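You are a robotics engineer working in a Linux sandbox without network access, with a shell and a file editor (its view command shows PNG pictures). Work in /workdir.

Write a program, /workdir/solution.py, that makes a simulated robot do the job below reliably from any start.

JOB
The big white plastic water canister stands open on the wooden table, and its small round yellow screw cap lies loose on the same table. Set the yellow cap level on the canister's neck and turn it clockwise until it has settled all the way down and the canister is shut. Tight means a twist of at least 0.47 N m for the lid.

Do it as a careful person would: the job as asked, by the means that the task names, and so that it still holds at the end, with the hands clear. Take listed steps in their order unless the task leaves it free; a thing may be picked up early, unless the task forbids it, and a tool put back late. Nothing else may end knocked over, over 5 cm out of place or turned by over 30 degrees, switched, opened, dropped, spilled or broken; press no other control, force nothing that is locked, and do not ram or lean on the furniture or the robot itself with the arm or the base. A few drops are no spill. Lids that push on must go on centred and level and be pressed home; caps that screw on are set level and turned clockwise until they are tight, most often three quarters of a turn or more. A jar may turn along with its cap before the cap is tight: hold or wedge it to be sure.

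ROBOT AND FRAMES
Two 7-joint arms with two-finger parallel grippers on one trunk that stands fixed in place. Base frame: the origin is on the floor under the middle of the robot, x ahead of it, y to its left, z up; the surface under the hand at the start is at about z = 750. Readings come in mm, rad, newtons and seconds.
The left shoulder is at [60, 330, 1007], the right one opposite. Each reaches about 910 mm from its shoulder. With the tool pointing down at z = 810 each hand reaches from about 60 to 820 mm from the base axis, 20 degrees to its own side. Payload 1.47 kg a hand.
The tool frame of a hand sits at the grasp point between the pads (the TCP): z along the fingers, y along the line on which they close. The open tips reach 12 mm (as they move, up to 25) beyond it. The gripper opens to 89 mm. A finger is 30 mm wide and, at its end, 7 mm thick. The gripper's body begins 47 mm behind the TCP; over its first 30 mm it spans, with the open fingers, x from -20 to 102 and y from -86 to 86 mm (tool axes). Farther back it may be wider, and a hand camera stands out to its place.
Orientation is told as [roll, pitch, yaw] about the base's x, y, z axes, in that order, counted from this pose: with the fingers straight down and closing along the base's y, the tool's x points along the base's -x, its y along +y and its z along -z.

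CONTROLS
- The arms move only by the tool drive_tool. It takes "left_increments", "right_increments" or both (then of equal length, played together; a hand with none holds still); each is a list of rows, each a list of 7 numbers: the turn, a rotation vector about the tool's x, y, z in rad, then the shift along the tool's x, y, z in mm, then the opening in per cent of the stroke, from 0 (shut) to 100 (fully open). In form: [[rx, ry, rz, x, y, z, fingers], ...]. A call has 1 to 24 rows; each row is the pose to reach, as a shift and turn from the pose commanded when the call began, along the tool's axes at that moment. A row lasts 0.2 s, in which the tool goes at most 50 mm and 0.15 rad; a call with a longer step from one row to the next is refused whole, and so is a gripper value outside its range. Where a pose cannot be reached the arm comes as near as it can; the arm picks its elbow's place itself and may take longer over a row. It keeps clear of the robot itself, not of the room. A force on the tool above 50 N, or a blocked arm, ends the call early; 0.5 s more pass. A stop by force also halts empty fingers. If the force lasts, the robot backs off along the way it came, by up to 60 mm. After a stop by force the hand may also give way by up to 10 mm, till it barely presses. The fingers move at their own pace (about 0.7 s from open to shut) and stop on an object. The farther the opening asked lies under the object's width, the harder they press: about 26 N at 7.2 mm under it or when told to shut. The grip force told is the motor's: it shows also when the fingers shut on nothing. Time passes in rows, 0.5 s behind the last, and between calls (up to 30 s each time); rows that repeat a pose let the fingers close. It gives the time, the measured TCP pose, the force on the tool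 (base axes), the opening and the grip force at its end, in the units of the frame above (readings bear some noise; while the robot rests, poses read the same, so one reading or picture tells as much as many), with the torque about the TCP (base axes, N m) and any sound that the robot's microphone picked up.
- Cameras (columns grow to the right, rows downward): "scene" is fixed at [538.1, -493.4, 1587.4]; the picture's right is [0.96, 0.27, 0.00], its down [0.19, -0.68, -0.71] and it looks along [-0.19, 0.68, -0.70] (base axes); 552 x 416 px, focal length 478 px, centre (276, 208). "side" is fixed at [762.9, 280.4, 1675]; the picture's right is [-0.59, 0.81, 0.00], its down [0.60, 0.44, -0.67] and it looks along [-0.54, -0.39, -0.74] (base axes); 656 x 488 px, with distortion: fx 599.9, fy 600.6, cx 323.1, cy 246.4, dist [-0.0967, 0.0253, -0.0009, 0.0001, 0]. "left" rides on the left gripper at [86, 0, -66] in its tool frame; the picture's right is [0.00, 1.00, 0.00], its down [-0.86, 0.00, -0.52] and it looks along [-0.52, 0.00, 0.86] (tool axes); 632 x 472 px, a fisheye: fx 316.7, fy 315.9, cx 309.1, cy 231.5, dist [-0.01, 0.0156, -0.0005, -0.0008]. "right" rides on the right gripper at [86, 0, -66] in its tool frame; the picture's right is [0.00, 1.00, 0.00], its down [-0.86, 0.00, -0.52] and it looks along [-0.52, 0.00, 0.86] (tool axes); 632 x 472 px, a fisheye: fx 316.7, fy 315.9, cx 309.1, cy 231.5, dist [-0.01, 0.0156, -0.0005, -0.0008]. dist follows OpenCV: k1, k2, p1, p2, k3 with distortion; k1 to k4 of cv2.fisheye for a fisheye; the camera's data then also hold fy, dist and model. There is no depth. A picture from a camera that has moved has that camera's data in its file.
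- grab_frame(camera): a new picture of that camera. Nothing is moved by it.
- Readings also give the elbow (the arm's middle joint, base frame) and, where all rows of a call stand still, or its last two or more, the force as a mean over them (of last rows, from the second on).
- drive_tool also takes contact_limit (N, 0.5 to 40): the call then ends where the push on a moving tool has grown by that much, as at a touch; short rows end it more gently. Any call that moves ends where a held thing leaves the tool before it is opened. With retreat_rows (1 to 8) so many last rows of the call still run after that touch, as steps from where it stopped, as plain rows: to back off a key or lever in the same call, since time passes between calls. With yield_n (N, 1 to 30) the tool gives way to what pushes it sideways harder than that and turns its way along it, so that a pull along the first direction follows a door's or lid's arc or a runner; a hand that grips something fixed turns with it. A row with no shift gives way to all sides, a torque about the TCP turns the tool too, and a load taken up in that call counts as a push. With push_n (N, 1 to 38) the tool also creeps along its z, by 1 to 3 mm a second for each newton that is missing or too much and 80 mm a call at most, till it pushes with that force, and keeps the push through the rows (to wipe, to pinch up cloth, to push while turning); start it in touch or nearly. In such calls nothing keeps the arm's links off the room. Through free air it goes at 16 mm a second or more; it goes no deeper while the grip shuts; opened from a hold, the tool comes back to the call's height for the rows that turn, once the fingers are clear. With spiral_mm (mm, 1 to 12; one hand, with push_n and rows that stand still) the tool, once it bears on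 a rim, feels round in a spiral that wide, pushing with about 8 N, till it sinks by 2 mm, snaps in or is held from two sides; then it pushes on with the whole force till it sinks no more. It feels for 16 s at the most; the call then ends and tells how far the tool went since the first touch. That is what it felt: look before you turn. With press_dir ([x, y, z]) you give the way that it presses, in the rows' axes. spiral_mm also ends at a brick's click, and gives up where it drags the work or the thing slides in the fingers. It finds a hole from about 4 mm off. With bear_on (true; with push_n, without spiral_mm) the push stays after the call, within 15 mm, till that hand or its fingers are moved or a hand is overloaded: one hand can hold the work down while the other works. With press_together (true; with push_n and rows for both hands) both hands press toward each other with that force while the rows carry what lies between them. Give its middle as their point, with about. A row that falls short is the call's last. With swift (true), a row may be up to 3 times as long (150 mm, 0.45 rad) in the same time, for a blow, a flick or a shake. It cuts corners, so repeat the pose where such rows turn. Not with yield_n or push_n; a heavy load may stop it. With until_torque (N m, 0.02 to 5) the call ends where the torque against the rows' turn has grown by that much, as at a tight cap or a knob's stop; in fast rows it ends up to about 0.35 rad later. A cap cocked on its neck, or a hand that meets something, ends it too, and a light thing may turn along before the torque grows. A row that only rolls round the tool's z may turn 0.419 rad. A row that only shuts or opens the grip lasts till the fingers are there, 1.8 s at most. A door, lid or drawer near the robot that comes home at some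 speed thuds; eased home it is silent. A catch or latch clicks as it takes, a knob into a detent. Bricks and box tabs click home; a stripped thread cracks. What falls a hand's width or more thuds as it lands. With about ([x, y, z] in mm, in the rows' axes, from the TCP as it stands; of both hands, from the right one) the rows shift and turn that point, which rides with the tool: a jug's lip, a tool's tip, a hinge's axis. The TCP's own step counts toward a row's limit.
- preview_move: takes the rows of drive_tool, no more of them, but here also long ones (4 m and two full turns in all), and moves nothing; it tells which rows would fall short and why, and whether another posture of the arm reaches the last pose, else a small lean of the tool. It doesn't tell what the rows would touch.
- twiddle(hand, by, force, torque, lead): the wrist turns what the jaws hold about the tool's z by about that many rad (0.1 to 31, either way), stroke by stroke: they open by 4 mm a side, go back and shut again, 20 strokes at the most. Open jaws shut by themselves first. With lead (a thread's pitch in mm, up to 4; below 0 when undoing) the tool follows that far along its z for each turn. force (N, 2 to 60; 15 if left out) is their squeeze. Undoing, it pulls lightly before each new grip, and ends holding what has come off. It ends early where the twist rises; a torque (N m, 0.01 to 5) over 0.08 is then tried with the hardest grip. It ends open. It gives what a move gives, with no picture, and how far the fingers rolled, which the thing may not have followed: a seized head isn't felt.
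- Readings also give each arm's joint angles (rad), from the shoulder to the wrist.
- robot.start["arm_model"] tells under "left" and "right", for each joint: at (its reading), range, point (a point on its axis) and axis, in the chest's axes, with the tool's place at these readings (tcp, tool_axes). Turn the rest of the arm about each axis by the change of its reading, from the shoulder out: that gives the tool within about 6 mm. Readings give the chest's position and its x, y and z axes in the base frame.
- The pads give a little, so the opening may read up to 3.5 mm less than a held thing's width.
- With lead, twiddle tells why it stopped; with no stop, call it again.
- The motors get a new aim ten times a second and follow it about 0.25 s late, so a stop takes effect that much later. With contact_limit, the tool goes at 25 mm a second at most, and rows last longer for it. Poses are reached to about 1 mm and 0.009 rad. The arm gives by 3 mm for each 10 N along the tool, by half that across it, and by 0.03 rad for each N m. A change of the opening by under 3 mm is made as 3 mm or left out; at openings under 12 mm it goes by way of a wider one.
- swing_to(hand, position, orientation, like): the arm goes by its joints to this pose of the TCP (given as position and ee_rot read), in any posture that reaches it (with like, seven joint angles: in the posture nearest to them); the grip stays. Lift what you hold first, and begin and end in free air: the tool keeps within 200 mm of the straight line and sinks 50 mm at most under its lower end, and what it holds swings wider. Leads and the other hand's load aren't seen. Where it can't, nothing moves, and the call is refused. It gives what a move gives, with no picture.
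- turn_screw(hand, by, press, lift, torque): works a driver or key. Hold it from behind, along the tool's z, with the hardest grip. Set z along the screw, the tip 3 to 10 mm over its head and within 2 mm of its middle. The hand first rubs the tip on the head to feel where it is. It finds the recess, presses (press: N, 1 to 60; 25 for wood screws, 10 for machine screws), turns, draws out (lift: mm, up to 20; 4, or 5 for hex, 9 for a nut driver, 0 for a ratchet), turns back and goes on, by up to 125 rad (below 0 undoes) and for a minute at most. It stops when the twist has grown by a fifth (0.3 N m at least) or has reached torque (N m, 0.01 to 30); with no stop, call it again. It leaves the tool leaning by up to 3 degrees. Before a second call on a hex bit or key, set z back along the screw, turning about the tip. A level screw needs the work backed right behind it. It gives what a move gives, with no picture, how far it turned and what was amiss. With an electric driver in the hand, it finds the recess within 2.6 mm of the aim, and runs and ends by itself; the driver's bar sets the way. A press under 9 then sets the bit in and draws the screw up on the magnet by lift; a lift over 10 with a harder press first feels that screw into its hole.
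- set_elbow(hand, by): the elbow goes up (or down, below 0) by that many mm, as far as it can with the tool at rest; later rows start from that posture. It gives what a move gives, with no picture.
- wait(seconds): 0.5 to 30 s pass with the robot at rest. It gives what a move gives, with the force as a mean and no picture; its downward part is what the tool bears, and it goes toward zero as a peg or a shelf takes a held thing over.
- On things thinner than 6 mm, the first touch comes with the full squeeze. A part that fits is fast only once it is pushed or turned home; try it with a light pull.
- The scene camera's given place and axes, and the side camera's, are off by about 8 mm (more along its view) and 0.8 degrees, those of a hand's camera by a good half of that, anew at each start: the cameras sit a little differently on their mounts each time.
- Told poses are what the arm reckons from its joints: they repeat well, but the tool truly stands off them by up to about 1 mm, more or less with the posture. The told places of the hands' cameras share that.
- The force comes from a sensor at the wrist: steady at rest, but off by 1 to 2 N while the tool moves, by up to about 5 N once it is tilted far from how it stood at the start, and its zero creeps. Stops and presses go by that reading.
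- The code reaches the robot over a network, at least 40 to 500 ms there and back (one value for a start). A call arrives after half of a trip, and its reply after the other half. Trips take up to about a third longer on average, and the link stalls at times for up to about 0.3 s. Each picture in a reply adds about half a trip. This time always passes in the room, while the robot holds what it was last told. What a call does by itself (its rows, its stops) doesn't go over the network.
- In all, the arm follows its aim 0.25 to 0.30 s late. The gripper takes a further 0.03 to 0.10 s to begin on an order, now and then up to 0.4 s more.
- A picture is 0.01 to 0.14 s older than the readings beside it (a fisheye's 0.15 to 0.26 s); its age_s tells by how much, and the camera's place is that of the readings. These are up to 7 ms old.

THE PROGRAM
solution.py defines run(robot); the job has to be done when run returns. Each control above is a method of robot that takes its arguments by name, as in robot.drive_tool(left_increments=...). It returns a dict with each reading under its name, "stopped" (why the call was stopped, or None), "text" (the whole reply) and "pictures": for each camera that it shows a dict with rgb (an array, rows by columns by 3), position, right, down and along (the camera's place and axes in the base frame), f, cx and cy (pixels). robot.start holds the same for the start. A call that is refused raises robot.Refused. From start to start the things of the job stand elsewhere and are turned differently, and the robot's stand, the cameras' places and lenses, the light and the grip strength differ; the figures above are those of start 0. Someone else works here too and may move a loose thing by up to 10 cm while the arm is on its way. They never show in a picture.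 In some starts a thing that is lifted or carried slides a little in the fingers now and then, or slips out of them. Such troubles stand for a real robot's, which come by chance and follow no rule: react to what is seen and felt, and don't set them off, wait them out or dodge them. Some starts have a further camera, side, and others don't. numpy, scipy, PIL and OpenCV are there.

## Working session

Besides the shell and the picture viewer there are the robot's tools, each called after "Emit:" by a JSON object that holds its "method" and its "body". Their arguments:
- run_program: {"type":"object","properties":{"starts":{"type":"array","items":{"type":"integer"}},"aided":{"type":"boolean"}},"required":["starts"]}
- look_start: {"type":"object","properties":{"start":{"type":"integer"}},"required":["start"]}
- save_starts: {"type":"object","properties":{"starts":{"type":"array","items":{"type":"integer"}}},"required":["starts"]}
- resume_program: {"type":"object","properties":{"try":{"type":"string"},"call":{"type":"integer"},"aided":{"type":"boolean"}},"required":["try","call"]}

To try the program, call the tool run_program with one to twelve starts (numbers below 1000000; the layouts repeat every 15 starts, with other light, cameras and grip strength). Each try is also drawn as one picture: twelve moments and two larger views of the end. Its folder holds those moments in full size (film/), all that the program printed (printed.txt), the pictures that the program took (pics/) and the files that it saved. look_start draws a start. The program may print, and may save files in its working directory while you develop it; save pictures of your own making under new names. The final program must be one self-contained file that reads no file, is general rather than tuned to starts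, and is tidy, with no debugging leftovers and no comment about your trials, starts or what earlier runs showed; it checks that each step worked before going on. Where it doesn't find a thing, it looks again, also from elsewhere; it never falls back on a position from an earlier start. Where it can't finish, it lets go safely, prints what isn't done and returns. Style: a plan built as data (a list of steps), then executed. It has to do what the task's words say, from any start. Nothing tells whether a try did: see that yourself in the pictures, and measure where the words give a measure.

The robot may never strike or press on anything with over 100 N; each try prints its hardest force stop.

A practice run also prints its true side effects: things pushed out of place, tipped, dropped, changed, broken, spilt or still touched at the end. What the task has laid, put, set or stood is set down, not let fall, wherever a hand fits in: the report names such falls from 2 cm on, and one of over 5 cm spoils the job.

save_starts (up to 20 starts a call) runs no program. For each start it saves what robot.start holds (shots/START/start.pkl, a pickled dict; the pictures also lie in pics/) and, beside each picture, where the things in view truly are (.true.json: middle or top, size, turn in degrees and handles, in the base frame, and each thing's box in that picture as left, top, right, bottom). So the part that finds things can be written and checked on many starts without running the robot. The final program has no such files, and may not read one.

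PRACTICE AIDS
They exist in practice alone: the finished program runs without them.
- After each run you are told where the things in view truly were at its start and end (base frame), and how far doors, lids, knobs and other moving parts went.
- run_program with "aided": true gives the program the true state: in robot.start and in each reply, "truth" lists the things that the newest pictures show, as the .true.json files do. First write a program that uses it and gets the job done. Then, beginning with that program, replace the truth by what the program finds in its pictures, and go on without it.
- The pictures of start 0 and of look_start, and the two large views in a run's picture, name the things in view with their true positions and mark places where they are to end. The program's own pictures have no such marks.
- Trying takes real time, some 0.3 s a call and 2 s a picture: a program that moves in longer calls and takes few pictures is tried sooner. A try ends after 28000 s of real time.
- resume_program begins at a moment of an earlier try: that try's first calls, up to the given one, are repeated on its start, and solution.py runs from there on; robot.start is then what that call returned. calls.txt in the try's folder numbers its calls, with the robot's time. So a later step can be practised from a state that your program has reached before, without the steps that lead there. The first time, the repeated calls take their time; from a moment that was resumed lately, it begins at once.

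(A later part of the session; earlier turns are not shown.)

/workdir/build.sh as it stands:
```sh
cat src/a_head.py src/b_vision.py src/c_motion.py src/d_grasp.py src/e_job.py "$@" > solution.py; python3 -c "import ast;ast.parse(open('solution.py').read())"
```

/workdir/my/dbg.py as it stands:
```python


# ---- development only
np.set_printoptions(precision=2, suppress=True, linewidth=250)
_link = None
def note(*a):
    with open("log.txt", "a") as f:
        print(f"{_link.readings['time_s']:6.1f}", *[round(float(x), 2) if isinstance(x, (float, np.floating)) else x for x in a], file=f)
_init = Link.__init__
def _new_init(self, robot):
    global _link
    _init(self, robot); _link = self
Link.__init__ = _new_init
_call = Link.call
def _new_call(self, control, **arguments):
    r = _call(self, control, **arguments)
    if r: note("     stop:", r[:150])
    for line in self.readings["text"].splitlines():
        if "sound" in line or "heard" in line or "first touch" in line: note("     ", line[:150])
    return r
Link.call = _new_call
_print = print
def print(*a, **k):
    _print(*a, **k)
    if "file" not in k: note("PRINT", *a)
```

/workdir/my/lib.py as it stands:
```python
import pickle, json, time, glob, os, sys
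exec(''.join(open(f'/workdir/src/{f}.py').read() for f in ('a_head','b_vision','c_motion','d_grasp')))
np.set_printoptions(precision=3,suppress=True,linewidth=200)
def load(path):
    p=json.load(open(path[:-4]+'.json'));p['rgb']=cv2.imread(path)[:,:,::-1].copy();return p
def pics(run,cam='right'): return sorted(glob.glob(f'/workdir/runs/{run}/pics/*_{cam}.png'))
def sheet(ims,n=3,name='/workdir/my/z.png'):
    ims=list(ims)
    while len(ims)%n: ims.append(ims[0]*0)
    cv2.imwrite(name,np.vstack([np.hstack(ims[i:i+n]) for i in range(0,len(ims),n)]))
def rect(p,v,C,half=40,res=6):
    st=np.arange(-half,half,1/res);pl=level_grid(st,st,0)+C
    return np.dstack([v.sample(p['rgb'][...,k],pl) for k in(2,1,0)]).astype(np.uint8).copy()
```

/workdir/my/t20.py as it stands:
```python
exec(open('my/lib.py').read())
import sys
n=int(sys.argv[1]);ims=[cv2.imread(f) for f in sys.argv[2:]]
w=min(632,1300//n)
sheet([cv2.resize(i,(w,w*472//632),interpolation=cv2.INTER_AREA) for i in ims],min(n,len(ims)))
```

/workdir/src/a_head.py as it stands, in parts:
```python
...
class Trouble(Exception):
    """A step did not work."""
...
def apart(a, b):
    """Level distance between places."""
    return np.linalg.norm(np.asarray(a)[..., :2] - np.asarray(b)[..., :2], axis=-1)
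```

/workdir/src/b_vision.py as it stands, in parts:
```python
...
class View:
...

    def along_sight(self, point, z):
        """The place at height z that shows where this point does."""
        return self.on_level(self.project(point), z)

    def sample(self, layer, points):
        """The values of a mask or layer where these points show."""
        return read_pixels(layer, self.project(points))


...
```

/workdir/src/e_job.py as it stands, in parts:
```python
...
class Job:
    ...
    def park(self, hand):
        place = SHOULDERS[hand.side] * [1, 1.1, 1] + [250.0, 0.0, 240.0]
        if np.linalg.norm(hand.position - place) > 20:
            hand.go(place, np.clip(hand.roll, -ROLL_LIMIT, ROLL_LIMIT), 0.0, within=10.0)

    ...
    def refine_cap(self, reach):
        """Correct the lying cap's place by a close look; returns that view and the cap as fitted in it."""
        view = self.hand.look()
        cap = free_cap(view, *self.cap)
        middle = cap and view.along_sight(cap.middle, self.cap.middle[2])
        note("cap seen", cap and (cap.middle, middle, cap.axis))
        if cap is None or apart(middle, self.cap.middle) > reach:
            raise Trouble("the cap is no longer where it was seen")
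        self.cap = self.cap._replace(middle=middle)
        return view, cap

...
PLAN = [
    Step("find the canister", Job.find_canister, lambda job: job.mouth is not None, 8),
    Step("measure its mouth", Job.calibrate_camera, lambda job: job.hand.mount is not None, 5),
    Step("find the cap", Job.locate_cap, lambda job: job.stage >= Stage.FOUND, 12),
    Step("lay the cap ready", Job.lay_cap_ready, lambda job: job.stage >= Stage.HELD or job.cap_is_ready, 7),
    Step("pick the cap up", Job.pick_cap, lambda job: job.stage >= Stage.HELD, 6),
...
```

```bash
cd /workdir && for s in 121 126; do sed 's/array//g;s/np.float64//g;s/  */ /g' runs/031_start$s/log.txt | tail -n +3 | cut -c1-210; echo; done; python3 my/t20.py 4 $(ls runs/031_start121/pics/*_right.png | tail -8)
```

```text
 27.4 fallen on neck None
 32.3 overhead [ 465.27 -125.42 759.69] (([ 458.01, -120.21, 759.69]), ([0., 0., 1.]))
 32.3 grasp ((1.6500000000000004), 0.0, ([ 0. , 0. , 16.45]))
 47.5 cap seen (([ 459.24, -120.65, 759.02]), ([ 459.01, -120.29, 759.69]), ([ 0.01, -0.03, 1. ]))
 47.5 axis [0. 0. 1.] [ 0.01 -0.03 1. ]
 47.5 tipping (Grasp(roll=(0.6000000000000005), lean=-0.87, offset=([-7.64, 0. , 21.18])), (0.66), (1.611592653589793)) (([ 339.01, -120.29, 759.69]), 1.6)
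 65.2 cap seen (([ 459.76, -118.74, 757.23]), ([ 459.79, -118.8 , 759.69]), ([ 0.07, 0. , -1. ]))
 69.5 cap seen (([ 460.04, -118.96, 756.77]), ([ 460.11, -119. , 759.69]), ([ 0.08, -0. , -1. ]))
 72.2 shut 46.8 27.1
 95.1 stop: stopped in row 11 (right hand): the force on the tool changed by as much as was asked; the commanded pose now lies on the row's line, as far along as 
 104.4 fallen on neck None
 107.8 overhead [ 337.56 -113.12 759.69] (([ 340. , -115.08, 771.94]), ([-0.67, 0.74, 0. ]))
 107.8 grasp ((1.6500000000000004), 0.0, ([ 0. , 0. , 16.45]))
 122.4 cap seen (([ 341.36, -115.92, 772.28]), ([ 341.51, -116.08, 771.94]), ([-0.66, 0.75, -0.01]))
 122.4 axis [-0.67 0.74 0. ] [-0.62 0.78 0.04]
 122.4 tipping (Grasp(roll=(-1.5), lean=0.66, offset=([-7.64, 0. , 21.18])), (-0.87), (-0.02836533831926813)) (([ 341.51, -116.08, 759.69]), 1.6)
 144.4 cap seen (([ 340.52, -114.46, 773.65]), ([ 338.54, -111.83, 771.94]), ([ 0.66, -0.75, 0.05]))
 148.8 cap seen (([ 340.85, -115.57, 773.45]), ([316.93, -84.76, 771.94]), ([ 0.72, -0.7 , 0.04]))

 24.8 fallen on neck None
 31.0 overhead [466.37 -72.62 760.65] (([460.88, -70.34, 760.65]), ([0., 0., 1.]))
 31.0 grasp ((1.6500000000000004), 0.0, ([ 0. , 0. , 16.45]))
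 45.6 cap seen (([460.23, -69.83, 760.64]), ([460.24, -69.83, 760.65]), ([ 0.01, -0.03, 1. ]))
 45.6 axis [0. 0. 1.] [ 0.01 -0.03 1. ]
 45.6 tipping (Grasp(roll=(0.4500000000000002), lean=-0.87, offset=([-7.64, 0. , 21.18])), (0.66), (1.611592653589793)) (([370.24, -69.83, 760.65]), -1.6)
 62.9 cap seen (([459.91, -69.43, 759.5 ]), ([459.92, -69.45, 760.65]), ([-0.1 , -0.01, -0.99]))
 67.0 cap seen (([460.11, -69.26, 758.09]), ([460.11, -69.4 , 760.65]), ([-0.04, -0.01, -1. ]))
 69.3 shut 47.2 27.6
 72.2 stop: stopped in row 12 (right hand): the held thing left the tool; the commanded pose is now the measured one
 72.2 heard: thud
```

View /workdir/my/z.png

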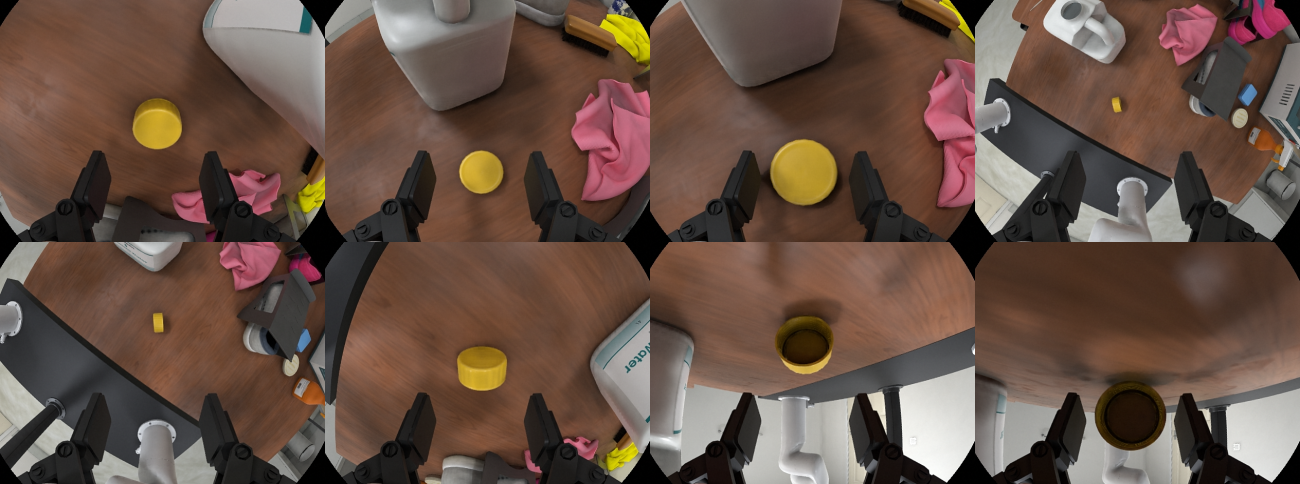

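```bash
cd /workdir && python3 - <<'E'
s=open('src/b_vision.py').read()
a=s.index("    def along_sight(");b=s.index("    def sample(")
s=s[:a]+s[b:]
open('src/b_vision.py','w').write(s)
s=open('src/e_job.py').read()
s=s.replace('''        middle = cap and view.along_sight(cap.middle, self.cap.middle[2])
        note("cap seen", cap and (cap.middle, middle, cap.axis))
        if cap is None or apart(middle, self.cap.middle) > reach:
            raise Trouble("the cap is no longer where it was seen")
        self.cap = self.cap._replace(middle=middle)
''','''        note("cap seen", cap and (cap.middle, cap.axis))
        if cap is None or apart(cap.middle, self.cap.middle) > reach:
            raise Trouble("the cap is no longer where it was seen")
        self.cap.middle[:2] = cap.middle[:2]
''')
open('src/e_job.py','w').write(s)
E
cat > my/p10.py <<'E'


# dev: first lay the cap in a bad way, then run the real plan
_run = run
MESS = None
class Messed(Exception): pass
def fresh(robot):
    class R:
        Refused = robot.Refused
        start = dict(_link.readings, pictures={s: robot.grab_frame(camera=s)["pictures"][s] for s in ("right", "left")})
        def __getattr__(self, n): return getattr(robot, n)
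    return R()
def run(robot):
    global closed_end
    kind = MESS or ("side", "down")[int(robot.start["left_position"][0] * 10) % 2]
    true_end, real, count = closed_end, PLAN[3], []
    closed_end = lambda *a: -true_end(*a)
    def mess(job):
        real.action(job); count.append(1)
        if len(count) == (1 if kind == "side" else 2):
            job.park(job.hand); raise Messed
    PLAN[3] = real._replace(action=mess)
    try: _run(robot)
    except Messed: pass
    closed_end, PLAN[3] = true_end, real
    note("PRINT messed", kind)
    _run(fresh(robot))
E
sed -i 's/elif .grasp. in l and n\[-1\]>0.*/elif "tipping" in l: out.append("tip"+str([round(x,2) for x in n[1:3]+n[6:10]+n[11:]]) if len(n)>10 else l.strip())\n        elif " axis [" in l and n[3]<1: out.append("axis"+str(n[1:4]))\n        elif "fallen" in l and "None" not in l: out.append("on neck")/; s/elif .depth. in l: t0=n\[0\]/elif "depth" in l: t0=n[0]/' my/anom.py; sh build.sh my/dbg.py my/p10.py
```

```text
(no output)
```

Emit:
{"method": "run_program", "body": {"starts": [121,126,125,128]}}

```text
start 121: the program ran to its end; ended at 458 s after 158 calls; force stops 0; side effects: none; picture: runs/032_start121/film.png
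truly, at the start (base frame, mm): deionised water jug middle [498.0, 49.0, 884.0], turned -94.0 degrees
truly, at the end (base frame, mm): deionised water jug middle [498.0, 49.0, 884.0], turned -94.0 degrees; lid middle [498.0, 49.0, 1011.0], turned -159.0 degrees
Could not find the canister: the canister's open mouth is not in sight.
The cap is on the canister and tight.

start 126: the program ran to its end; ended at 730 s after 257 calls; force stops 0; side effects: none; picture: runs/032_start126/film.png
truly, at the start (base frame, mm): deionised water jug middle [462.0, 130.0, 884.0], turned -92.0 degrees; lid middle [460.0, -70.0, 761.0], turned -90.0 degrees
truly, at the end (base frame, mm): deionised water jug middle [462.0, 130.0, 884.0], turned -92.0 degrees; lid middle [462.0, 130.0, 1011.0], turned -160.0 degrees; small spray bottle trigger middle [475.0, -615.0, 930.0], turned to -0.0 degrees (shut 0.0, open 20.0)
truly, parts that move: small spray bottle trigger turns from 0 (shut) to 20 (open) degrees: -0 at the start, -0 to -0 on the way, -0 at the end
Could not lay the cap ready: the cap is no longer where it was seen.
Could not lay the cap ready: the cap is no longer where it was seen.
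Could not lay the cap ready: the right hand was stopped: stopped in row 9 (right hand): the held thing left the tool; the commanded pose is now the measured one.
Could not lay the cap ready: the right hand was stopped: stopped in row 18 (right hand): the held thing left the tool; the commanded pose is now the measured one.
Could not pick the cap up: the right hand was stopped: stopped in row 5 (right hand): the held thing left the tool; the commanded pose is now the measured one.
Could not set the cap on the neck: the right hand was stopped: stopped in row 4 (right hand): the held thing left the tool; the commanded pose is now the measured one.
The cap is on the canister and tight.

start 125: the program ran to its end; ended at 189 s after 85 calls; force stops 0; side effects: none; picture: runs/032_start125/film.png
truly, at the start (base frame, mm): deionised water jug middle [456.0, 142.0, 884.0], turned -180.0 degrees; lid middle [460.0, 30.0, 761.0], turned -90.0 degrees
truly, at the end (base frame, mm): deionised water jug middle [456.0, 142.0, 884.0], turned -180.0 degrees; lid middle [456.0, 142.0, 1011.0], turned -49.0 degrees; small spray bottle trigger middle [475.0, -515.0, 930.0], turned to -0.0 degrees (shut 0.0, open 20.0)
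truly, parts that move: small spray bottle trigger turns from 0 (shut) to 20 (open) degrees: -0 at the start, -0 to -0 on the way, -0 at the end
The cap is on the canister and tight.

start 128: the program ran to its end; ended at 1048 s after 343 calls; force stops 0; side effects: none; picture: runs/032_start128/film.png
truly, at the start (base frame, mm): deionised water jug middle [548.0, 56.0, 884.0], turned -94.0 degrees
truly, at the end (base frame, mm): deionised water jug middle [548.0, 56.0, 884.0], turned -94.0 degrees
truly, parts that move: small spray bottle trigger turns from 0 (shut) to 20 (open) degrees: -0 at the start, -0 to -0 on the way, -0 at the end
Could not lay the cap ready: the right hand was stopped: stopped in row 4 (right hand): the held thing left the tool; the commanded pose is now the measured one.
Could not lay the cap ready: the right hand was stopped: stopped in row 5 (right hand): the held thing left the tool; the commanded pose is now the measured one.
Could not set the cap on the neck: the cap did not slip over the neck.
Could not set the cap on the neck: the cap did not slip over the neck.
Could not set the cap on the neck: the cap did not slip over the neck.
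Could not set the cap on the neck: the cap did not slip over the neck.
Could not set the cap on the neck: the cap did not slip over the neck.
Could not set the cap on the neck: the cap did not slip over the neck.
Could not set the cap on the neck: the cap did not slip over the neck.
Not done: set the cap on the neck, screw the cap down, tighten the cap, check it and take the hand away.
Could not find the canister: the canister's open mouth is not in sight.
Could not lay the cap ready: the right hand was stopped: stopped in row 5 (right hand): the held thing left the tool; the commanded pose is now the measured one.
Could not lay the cap ready: the right hand was stopped: stopped in row 7 (right hand): the held thing left the tool; the commanded pose is now the measured one.
Not done: lay the cap ready, pick the cap up, set the cap on the neck, screw the cap down, tighten the cap, check it and take the hand away.
```

```bash
cd /workdir && python3 my/anom.py 032
```

```text
121 axis[-0.0, -0.0, -1.0]; tip[0.6, -0.87, 0.66, 1.61, 339.06, -120.64, 1.6]; cap@342,-117; axis[0.64, -0.77, 0.0]; tip[1.65, -0.87, 0.66, 0.02, 342.95, -118.71, 1.6]; 181s messed down; 181s Could not find the canister: the canister's open mouth is not in sight.; cap@342,-116; axis[-0.0, -0.0, -1.0]; tip[-0.6, 0.66, -0.87, -1.61, 341.63, -117.44, 1.6]; cap@345,-118; axis[-0.59, 0.81, 0.0]; tip[-1.65, -0.87, 0.63, 0.0, 344.46, -118.66, 1.6]; cap@344,-117; tw 0.63/0.67x6
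125 axis[-0.0, -0.0, -1.0]; tip[0.3, -0.87, 0.66, 1.61, 368.83, -29.53, -1.6]; thud; 91s messed side; cap@343,2; tw 0.61/0.7x6
126 axis[-0.0, -0.0, -1.0]; tip[0.45, -0.87, 0.66, 1.61, 370.11, -69.82, -1.6]; cap@370,-73; axis[-0.64, 0.77, 0.0]; tip[1.5, 0.66, -0.84, 0.0, 339.18, -162.15, -1.6]; 175s messed down; cap@339,-162; axis[-0.0, -0.0, -1.0]; tip[0.0, 0.66, -0.87, -1.61, 339.32, -162.11, -1.6]; cap@335,-163; axis[0.56, -0.83, -0.0]; tip[-1.5, 0.52, -0.87, -0.15, 363.91, -101.34, -1.6]; 311s Could not lay the cap ready: the cap is no longer where it was seen.; cap@335,-163; axis[0.53, -0.85, -0.0]; tip[-1.5, 0.52, -0.87, -0.12, 364.06, -101.73, -1.6]; 356s Could not lay the cap ready: the cap is no longer where it was seen.; cap@335,-164; axis[0.53, -0.85, 0.0]; tip[-1.5, 0.35, -0.87, -0.29, 364.6, -102.67, -1.6]; thud; 410s Could not lay the cap ready: row 9: the held thing left the tool; cap@422,-286; axis[-0.64, 0.77, -0.0]; tip[2.1, 0.35, -0.87, -0.31, 361.88, -135.06, -1.6]; thud; 466s Could not lay the cap ready: row 18: the held thing left the tool; cap@358,-192; axis[-0.0, -0.0, -1.0]; tip[0.0, 0.66, -0.87, -1.61, 358.12, -102.61, -1.6]; thud; cap@477,-232; 583s Could not pick the cap up: row 5: the held thing left the tool; cap@480,-196; thud; 620s Could not set the cap on the neck: row 4: the held thing left the tool; cap@481,-124; spiral[0.5, 0.0, 0.2] 20s; tw 0.66/0.73x6
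128 axis[-0.0, -0.0, -1.0]; tip[0.75, -0.87, 0.66, 1.61, 440.14, -139.99, 1.6]; 72s Could not lay the cap ready: row 4: the held thing left the tool; cap@554,-185; axis[-0.0, -0.0, -1.0]; tip[-2.1, 0.66, -0.87, -1.61, 432.56, -215.01, -1.6]; 129s Could not lay the cap ready: row 5: the held thing left the tool; cap@551,-194; axis[-0.0, -0.0, -1.0]; tip[-2.1, 0.66, -0.87, -1.61, 430.27, -223.33, -1.6]; thud; cap@449,-116; spiral[0.2, -1.2, 0.0] 18s; 285s Could not set the cap on the neck: the cap did not slip over the neck.; spiral[0.1, -0.9, 0.0] 18s; 312s Could not set the cap on the neck: the cap did not slip over the neck.; spiral[0.4, -1.3, 0.0] 18s; 340s Could not set the cap on the neck: the cap did not slip over the neck.; spiral[0.2, -1.9, 0.0] 18s; 370s Could not set the cap on the neck: the cap did not slip over the neck.; spiral[0.2, -1.5, 0.0] 18s; 397s Could not set the cap on the neck: the cap did not slip over the neck.; spiral[0.5, -2.0, 0.0] 18s; 424s Could not set the cap on the neck: the cap did not slip over the neck.; spiral[0.0, -1.0, 0.0] 18s; 452s Could not set the cap on the neck: the cap did not slip over the neck.; 482s Not done: set the cap on the neck, screw the cap down, tighten the cap, check it and take the hand away.; 482s messed down; 482s Could not find the canister: the canister's open mouth is not in sight.; cap@449,-117; axis[-0.0, -0.0, -1.0]; tip[-0.6, 0.66, -0.87, -1.61, 448.19, -178.08, 1.6]; thud; cap@443,-190; axis[-0.0, -0.0, -1.0]; tip[0.0, 0.66, -0.87, -1.61, 441.96, -249.77, 1.6]; thud; cap@465,-378; axis[-0.0, -0.0, -1.0]; tip[-1.5, -0.87, 0.66, 1.61, 463.59, -377.51, -1.6]; thud; 732s Could not lay the cap ready: row 5: the held thing left the tool; cap@464,-357; axis[-0.0, -0.0, -1.0]; tip[1.2, 0.66, -0.87, -1.61, 432.77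, -387.25, -1.6]; cap@438,-386; axis[-0.14, -0.99, -0.0]; tip[1.65, -0.87, 0.63, 0.0, 437.22, -385.34, -1.6]; thud; 864s Could not lay the cap ready: row 7: the held thing left the tool; cap@389,-476; axis[-0.0, -0.0, -1.0]; tip[0.0, 0.66, -0.87, -1.61, 418.38, -475.65, -1.6]; cap@422,-473; axis[-0.37, -0.93, -0.0]; tip[-1.65, 0.66, -0.84, 0.0, 422.01, -471.32, -1.6]; cap@431,-449; axis[-0.5, -0.87, 0.0]; 1048s Not done: lay the cap ready, pick the cap up, set the cap on the neck, screw the cap down, tighten the cap, ch
```

```bash
cd /workdir && ls && ls my src src_v2 && wc -l src/* && cat build.sh && cat src/a_head.py src/c_motion.py src/d_grasp.py
```

```text
build.sh
my
pics
runs
shots
solution.py
src
src_v1
src_v2
start0
my:
anom.py
dbg.py
dbg_cam.py
geo.py
lib.py
m_left.png
m_right.png
m_scene.png
m_side.png
montage.py
mount0.npy
p1.py
p10.py
p2.py
p3.py
p4.py
p5.py
p6.py
p7.py
p8.py
p9.py
probe_lib.py
show.py
summ.sh
t1.py
t10.py
t11.py
t12.py
t13.py
t14.py
t15.py
t16.py
t17.py
t2.py
t20.py
t21.py
t22.py
t23.py
t24.py
t25.py
t26.py
t27.py
t28.py
t3.py
t4.py
t5.py
t6.py
t7.py
t8.py
t9.py
z.png
zoom.py

src:
a_head.py
b_vision.py
c_motion.py
d_grasp.py
e_job.py

src_v2:
a_head.py
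b_vision.py
c_motion.py
d_grasp.py
e_job.py
   58 src/a_head.py
  281 src/b_vision.py
  155 src/c_motion.py
  127 src/d_grasp.py
  415 src/e_job.py
 1036 total
cat src/a_head.py src/b_vision.py src/c_motion.py src/d_grasp.py src/e_job.py "$@" > solution.py; python3 -c "import ast;ast.parse(open('solution.py').read())"
"""Screw the loose yellow cap onto the white water canister.

Lengths are in mm, angles in rad, forces in N and torques in N m; places are in the base frame.
"""
from collections import Counter, namedtuple
from enum import IntEnum
from itertools import combinations

import cv2
import numpy as np
from scipy import ndimage
from scipy.optimize import least_squares
from scipy.spatial.transform import Rotation

# The things of the job.
TABLE_Z = 750.0                  # roughly; measured along with the mouth
CAN_HEIGHT = 268.0               # up to the neck's solid top
CAN_INNER_RADIUS = 55.0          # the largest upright cylinder inside the body
CAN_OUTER_RADIUS = 105.0         # the smallest one around it
MOUTH_HEIGHT = 255.7             # up to the dark round opening that the cameras see
MOUTH_RADIUS = 20.45
CAP_RADIUS = 23.0
CAP_HEIGHT = 21.5
WORK_AREA = ((200.0, 820.0), (-560.0, 480.0))
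WOOD_TINT = np.array([1.0, 0.66, 0.50])      # the table's colour under neutral light

UP = np.array([0.0, 0.0, 1.0])


class Trouble(Exception):
    """A step did not work."""


def wrap(angle):
    return (angle + np.pi) % (2 * np.pi) - np.pi


def circle(count):
    """Level unit vectors, evenly spread."""
    angles = np.arange(count) * 2 * np.pi / count
    return np.column_stack([np.cos(angles), np.sin(angles), np.zeros(count)])


def turn_up_to(axis):
    """The shortest turn that takes the vertical to this direction."""
    return Rotation.align_vectors([axis], [UP])[0]


def level_grid(xs, ys, z):
    """Points of a level grid, indexed [x, y]."""
    x, y = np.meshgrid(xs, ys, indexing="ij")
    return np.stack([x, y, np.full(x.shape, float(z))], axis=-1)


def apart(a, b):
    """Level distance between places."""
    return np.linalg.norm(np.asarray(a)[..., :2] - np.asarray(b)[..., :2], axis=-1)


# ---------------------------------------------------------------- the hands

TOOL_DOWN = np.diag([-1.0, 1.0, -1.0])
SHOULDERS = {"left": np.array([60.0, 330.0, 1007.0]), "right": np.array([60.0, -330.0, 1007.0])}
WRIST_BEHIND, WRIST_ASIDE = 247.0, 76.0      # the wrist joint, from the TCP and from the tool's axis
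WRIST_NEAR, WRIST_FAR = 250.0, 638.0         # from the shoulder, with the elbow short of its stops
CAMERA_IN_TOOL = np.array([86.0, 0.0, -66.0])
STROKE = 89.0
ROLL_LIMIT = 2.7                 # the wrist's range, counted from the camera pointing away from the shoulder
ROW_SHIFT, ROW_TURN, ROWS_A_CALL = 30.0, 0.13, 22


def tool_axes(heading, lean):
    """The tool turned by `heading` about the vertical, its body leaning by `lean` toward its camera."""
    return (Rotation.from_euler("z", heading).as_matrix() @ TOOL_DOWN
            @ Rotation.from_euler("y", -lean).as_matrix())


class Link:
    """The robot and its latest readings."""

    def __init__(self, robot):
        self.robot = robot
        self.readings = robot.start

    def call(self, control, **arguments):
        """Use a control; returns why it stopped early, or None."""
        try:
            self.readings = getattr(self.robot, control)(**arguments)
        except self.robot.Refused as refusal:
            raise Trouble(f"{control} was refused: {refusal}") from refusal
        return self.readings["stopped"]

    def picture(self, camera):
        return self.robot.grab_frame(camera=camera)["pictures"][camera]


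class Hand:
    """One arm with its gripper and camera. The tool points down, turned by a heading and tipped by a lean."""

    def __init__(self, link, side):
        self.link, self.side = link, side
        self.gap = self.opening
        self.mount = None
        picture = link.readings["pictures"][side]
        self.lens_offset = (np.array(picture["position"]) - self.position) @ camera_axes(picture)

    def _read(self, name):
        return np.array(self.link.readings[f"{self.side}_{name}"], float)

    @property
    def position(self):
        return self._read("position")

    @property
    def axes(self):
        return Rotation.from_euler("xyz", self._read("ee_rot")).as_matrix() @ TOOL_DOWN

    @property
    def heading(self):
        return np.arctan2(-self.axes[0, 1], self.axes[1, 1])

    @property
    def lean(self):
        return np.arcsin(-self.axes[2, 0])

    @property
    def roll(self):
        return wrap(self.heading - self.heading_at(self.position, 0.0))

    @property
    def opening(self):
        return float(self._read("opening"))

    @property
    def twist(self):
        """The torque that works against a clockwise turn."""
        return float(self._read("moment")[2])

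    def heading_at(self, position, roll):
        """The heading that a roll of the wrist gives at a place."""
        out = position - SHOULDERS[self.side]
        return np.arctan2(out[1], out[0]) + np.pi + roll

    def wrist(self, position, axes):
        """Where the wrist joint is for a pose of the tool."""
        behind = position - WRIST_BEHIND * axes[:, 2]
        inward = SHOULDERS[self.side] - behind
        inward -= axes[:, 2] * (inward @ axes[:, 2])
        return behind + WRIST_ASIDE * inward / np.linalg.norm(inward)

    def stretch(self, position, axes):
        """How far the wrist is from the shoulder for a pose of the tool."""
        return np.linalg.norm(self.wrist(position, axes) - SHOULDERS[self.side])

    def reaches(self, position, axes):
        return WRIST_NEAR < self.stretch(position, axes) < WRIST_FAR

    def within_reach(self, position, axes):
        """The position, drawn level toward the shoulder as far as the reach demands."""
        inward = (SHOULDERS[self.side] - position) * [1, 1, 0]
        for _ in range(8):
            position = position + max(self.stretch(position, axes) - WRIST_FAR, 0.0) * inward / np.linalg.norm(inward)
        return position

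    def look(self):
        """A new picture, its camera placed from the tool's reading, so that sights and moves share their errors."""
        picture = self.link.picture(self.side)
        return View(dict(picture, position=self.position + camera_axes(picture) @ self.lens_offset), self.mount)

    def drive(self, rows, **options):
        """Play rows of (turn, shift) with the fingers as last asked; returns why it stopped, or None."""
        fingers = float(np.clip(100.0 * self.gap / STROKE, 0.0, 100.0))
        rows = [[*map(float, row), fingers] for row in rows]
        return self.link.call("drive_tool", **{f"{self.side}_increments": rows}, **options)

    def fingers(self, gap):
        self.gap = gap
        self.drive([np.zeros(6)])

    def move(self, position, roll=None, lean=None, pace=ROW_SHIFT, **options):
        """Go to a pose, as straight as the reach allows, and come to rest; returns why it stopped early, or None."""
        roll = self.roll if roll is None else roll
        lean = self.lean if lean is None else lean
        first = np.r_[self.position, self.heading_at(self.position, self.roll), self.lean]
        way = np.r_[position, self.heading_at(position, roll), lean] - first
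        count = int(max(np.linalg.norm(way[:3]) / pace, np.linalg.norm(way[3:]) / ROW_TURN)) + 1
        poses = []
        for pose in first + way * np.arange(1, count + 1)[:, None] / count:
            axes = tool_axes(*pose[3:])
            poses.append((self.within_reach(pose[:3], axes), axes))
        for batch in range(0, count, ROWS_A_CALL):
            here, frame = self.position, self.axes
            rows = [np.r_[Rotation.from_matrix(frame.T @ axes).as_rotvec(), frame.T @ (place - here)]
                    for place, axes in poses[batch:batch + ROWS_A_CALL]]
            stopped = self.drive(rows + rows[-1:] * 2, **options)
            if stopped:
                return stopped
        return None

    def go(self, position, roll=None, lean=None, within=3.0, **options):
        """Move through free air to within so many mm of a pose."""
        roll = self.roll if roll is None else roll
        lean = self.lean if lean is None else lean
        for _ in range(3):
            stopped = self.move(position, roll, lean, **options)
            if stopped:
                raise Trouble(f"the {self.side} hand was stopped: {stopped}")
            miss = np.linalg.norm(self.position - position)
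            if miss < within:
                return
        if miss > within + 3.0:
            raise Trouble(f"the {self.side} hand fell {miss:.0f} mm short")


# ---------------------------------------------------------------- grasps, and room for the hand

GRASP_GAP, REGRIP_GAP = 67.0, 62.0
FIRST_ROLL = 2.4                             # screwing begins here and turns the roll down
TIP_REACH, FINGER_HALF_WIDTH = 23.7, 15.0    # of the fingers when they hold the cap
TIP_MARGIN = 3.5                             # the tips stay this far above the cap's lower edge
TRAVEL_HEIGHT = CAN_HEIGHT + 52.0            # of the TCP over the table, for a held cap to clear the neck
LEAN_RANGE = (-0.87, 0.66)                   # within which the hand's body and camera clear the table
CLUTTER_HEIGHT = 150.0                       # assumed for whatever else stands on the table
WANTED_ROOM = 22.0

# Corners of the fingers, their links, the gripper's body, its box and its camera, then the forearm's end.
HAND_CORNERS = np.vstack([
    [[x, side * y, z] for side in (-1, 1) for x, y, z in (
        (-15, 41, 20), (15, 41, 20), (-15, 52, -25), (15, 52, -25), (0, 78, -65),
        (-25, 50, -47), (25, 50, -47), (-37, 52, -140), (37, 52, -140),
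        (-57, 19, -78), (-57, 19, -128), (100, 15, -63), (112, 15, -85))],
    circle(8) * 55 - UP * 160, circle(8) * 50 - UP * 210]).astype(float)
WRIST_CORNERS = circle(8) * 80 - UP * 45
FOREARM_CORNERS = circle(8) * 40 - UP * 25

Grasp = namedtuple("Grasp", "roll lean offset")      # the offset is the cap's middle in the tool's axes


def flat_grasp(roll, lean=0.0):
    """The grasp that puts the fingers' lowest corner just above the lower edge of a cap that lies flat."""
    aside = 10.0 * np.sin(lean)
    corner = (FINGER_HALF_WIDTH - abs(aside)) * abs(np.sin(lean))
    depth = TIP_REACH - (CAP_HEIGHT / 2 - TIP_MARGIN - corner) / np.cos(lean)
    return Grasp(roll, lean, np.array([aside, 0.0, depth]))


def grasp_pose(hand, middle, grasp):
    """The tool's position and axes for a grasp of the cap with its middle at a place."""
    axes = tool_axes(hand.heading_at(middle, grasp.roll), grasp.lean)
    return middle - axes @ grasp.offset, axes


class Room:
    """What stands around a place on the table, from a picture taken straight above that place."""
    CELL, HALF = 3.0, 330.0

    def __init__(self, view, place, mouth, table_z):
        steps = np.arange(-self.HALF, self.HALF + 1, self.CELL)
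        cells = level_grid(place[0] + steps, place[1] + steps, table_z)
        taken = (view.sample(view.wood, cells) < 0.5) & (apart(cells, place) > CAP_RADIUS + 10)
        taken = ndimage.binary_opening(taken, np.ones((2, 2)))
        canister = (taken & (apart(cells, mouth) < CAN_OUTER_RADIUS)) | (apart(cells, mouth) < CAN_INNER_RADIUS)
        self.corner, self.table_z = cells[0, 0, :2], table_z
        self.to_canister, self.to_clutter = self._distances(canister), self._distances(taken)

    def _distances(self, taken):
        if not taken.any():
            return np.full(taken.shape, self.HALF)
        return self.CELL * (ndimage.distance_transform_edt(~taken) - ndimage.distance_transform_edt(taken))

    def _lack(self, points, distances, height):
        """By how much the points come nearer than wanted to things of this height."""
        beside = ndimage.map_coordinates(distances, ((points[:, :2] - self.corner) / self.CELL).T, order=1, mode="nearest")
        return max(WANTED_ROOM - np.maximum(beside, points[:, 2] - self.table_z - height).min(), 0.0)

    def crowding(self, hand, middle, grasp):
        """Zero where a grasp has the wanted room; infinite if it is out of reach or the arm would meet the canister."""
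        position, axes = grasp_pose(hand, middle, grasp)
        if not (hand.reaches(position, axes) and hand.reaches(np.r_[position[:2], self.table_z + TRAVEL_HEIGHT], axes)):
            return np.inf
        wrist = hand.wrist(position, axes)
        forearm = [wrist + share * (SHOULDERS[hand.side] + UP * 150 - wrist) + FOREARM_CORNERS for share in (0.2, 0.4)]
        points = np.vstack([position + HAND_CORNERS @ axes.T, wrist + WRIST_CORNERS, *forearm])
        at_canister = self._lack(points, self.to_canister, CAN_HEIGHT)
        if at_canister > WANTED_ROOM:
            return np.inf
        return 5.0 * at_canister + self._lack(points, self.to_clutter, CLUTTER_HEIGHT)


def cheapest(options):
    """The option of least cost among (cost, option) pairs; None if no cost is finite."""
    cost, option = min(options, key=lambda entry: entry[0], default=(np.inf, None))
    return option if np.isfinite(cost) else None


def grasps_across(hand, cap, leans):
    """The grasps at these leans whose fingers shut across the cap's round side."""
    return [flat_grasp(roll, lean) for roll in np.linspace(-ROLL_LIMIT, ROLL_LIMIT, 37) for lean in leans
            if abs(tool_axes(hand.heading_at(cap.middle, roll), 0.0)[:, 1] @ cap.axis) < 0.08]


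def choose_grasp(hand, cap, room):
    """The grasp with the most room, upright if may be, or None."""
    return cheapest((room.crowding(hand, cap.middle, grasp) + 40.0 * grasp.lean + 0.5 * abs(grasp.roll - 1.2), grasp)
                    for grasp in grasps_across(hand, cap, (0.0, 0.17, 0.35, 0.52)))


def choose_tipping(hand, cap, room):
    """How to tip the cap toward upright: (the grasp, the lean to let go at, the cap's tilt then), or None.

    A cap on its side is tipped until it falls upright, one upside down until it stands on its side. Where there is
    no room for that, or no need, the cap keeps its tilt.
    """
    options = []
    for grasp in grasps_across(hand, cap, (*LEAN_RANGE, -0.45, 0.0, 0.17, 0.35, 0.52)):
        flat, upside_down = abs(cap.axis[2]) > 0.5, cap.axis[2] < -0.5
        hinge = grasp_pose(hand, cap.middle, grasp)[1][:, 1]
        tilt = -np.copysign(np.pi, grasp.lean) if upside_down else np.arcsin(np.cross(UP, cap.axis) @ hinge)
        lean = np.clip(grasp.lean + tilt, *LEAN_RANGE)
        left = tilt - (lean - grasp.lean)
        if not flat:
            grasp = grasp._replace(offset=flat_grasp(0.0, lean).offset)
        cost = room.crowding(hand, cap.middle, grasp)
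        if abs(left) < (1.7 if upside_down else 0.75):
            options.append((cost + 10.0 * abs(left) + abs(grasp.roll) + abs(lean), (grasp, lean, left)))
        else:
            options.append((cost + 50.0, (grasp, grasp.lean, tilt)))
    return cheapest(options)


def choose_spot(hand, next_hand, near, room):
    """A free place on the table, and a roll, where one hand can tip the cap both ways and the next can take it."""
    steps = np.arange(-150.0, 151.0, 30.0)
    options = []
    for place in level_grid(near[0] + steps, near[1] + steps, room.table_z + CAP_HEIGHT / 2).reshape(-1, 3):
        taking = room.crowding(next_hand, place, flat_grasp(FIRST_ROLL)) + 0.02 * apart(place, near)
        for roll in (0.0, -0.8, 0.8, -1.6, 1.6):
            tipping = sum(room.crowding(hand, place, flat_grasp(roll, lean)) for lean in LEAN_RANGE)
            options.append((taking + tipping + abs(roll), (place, roll)))
    return cheapest(options)
```

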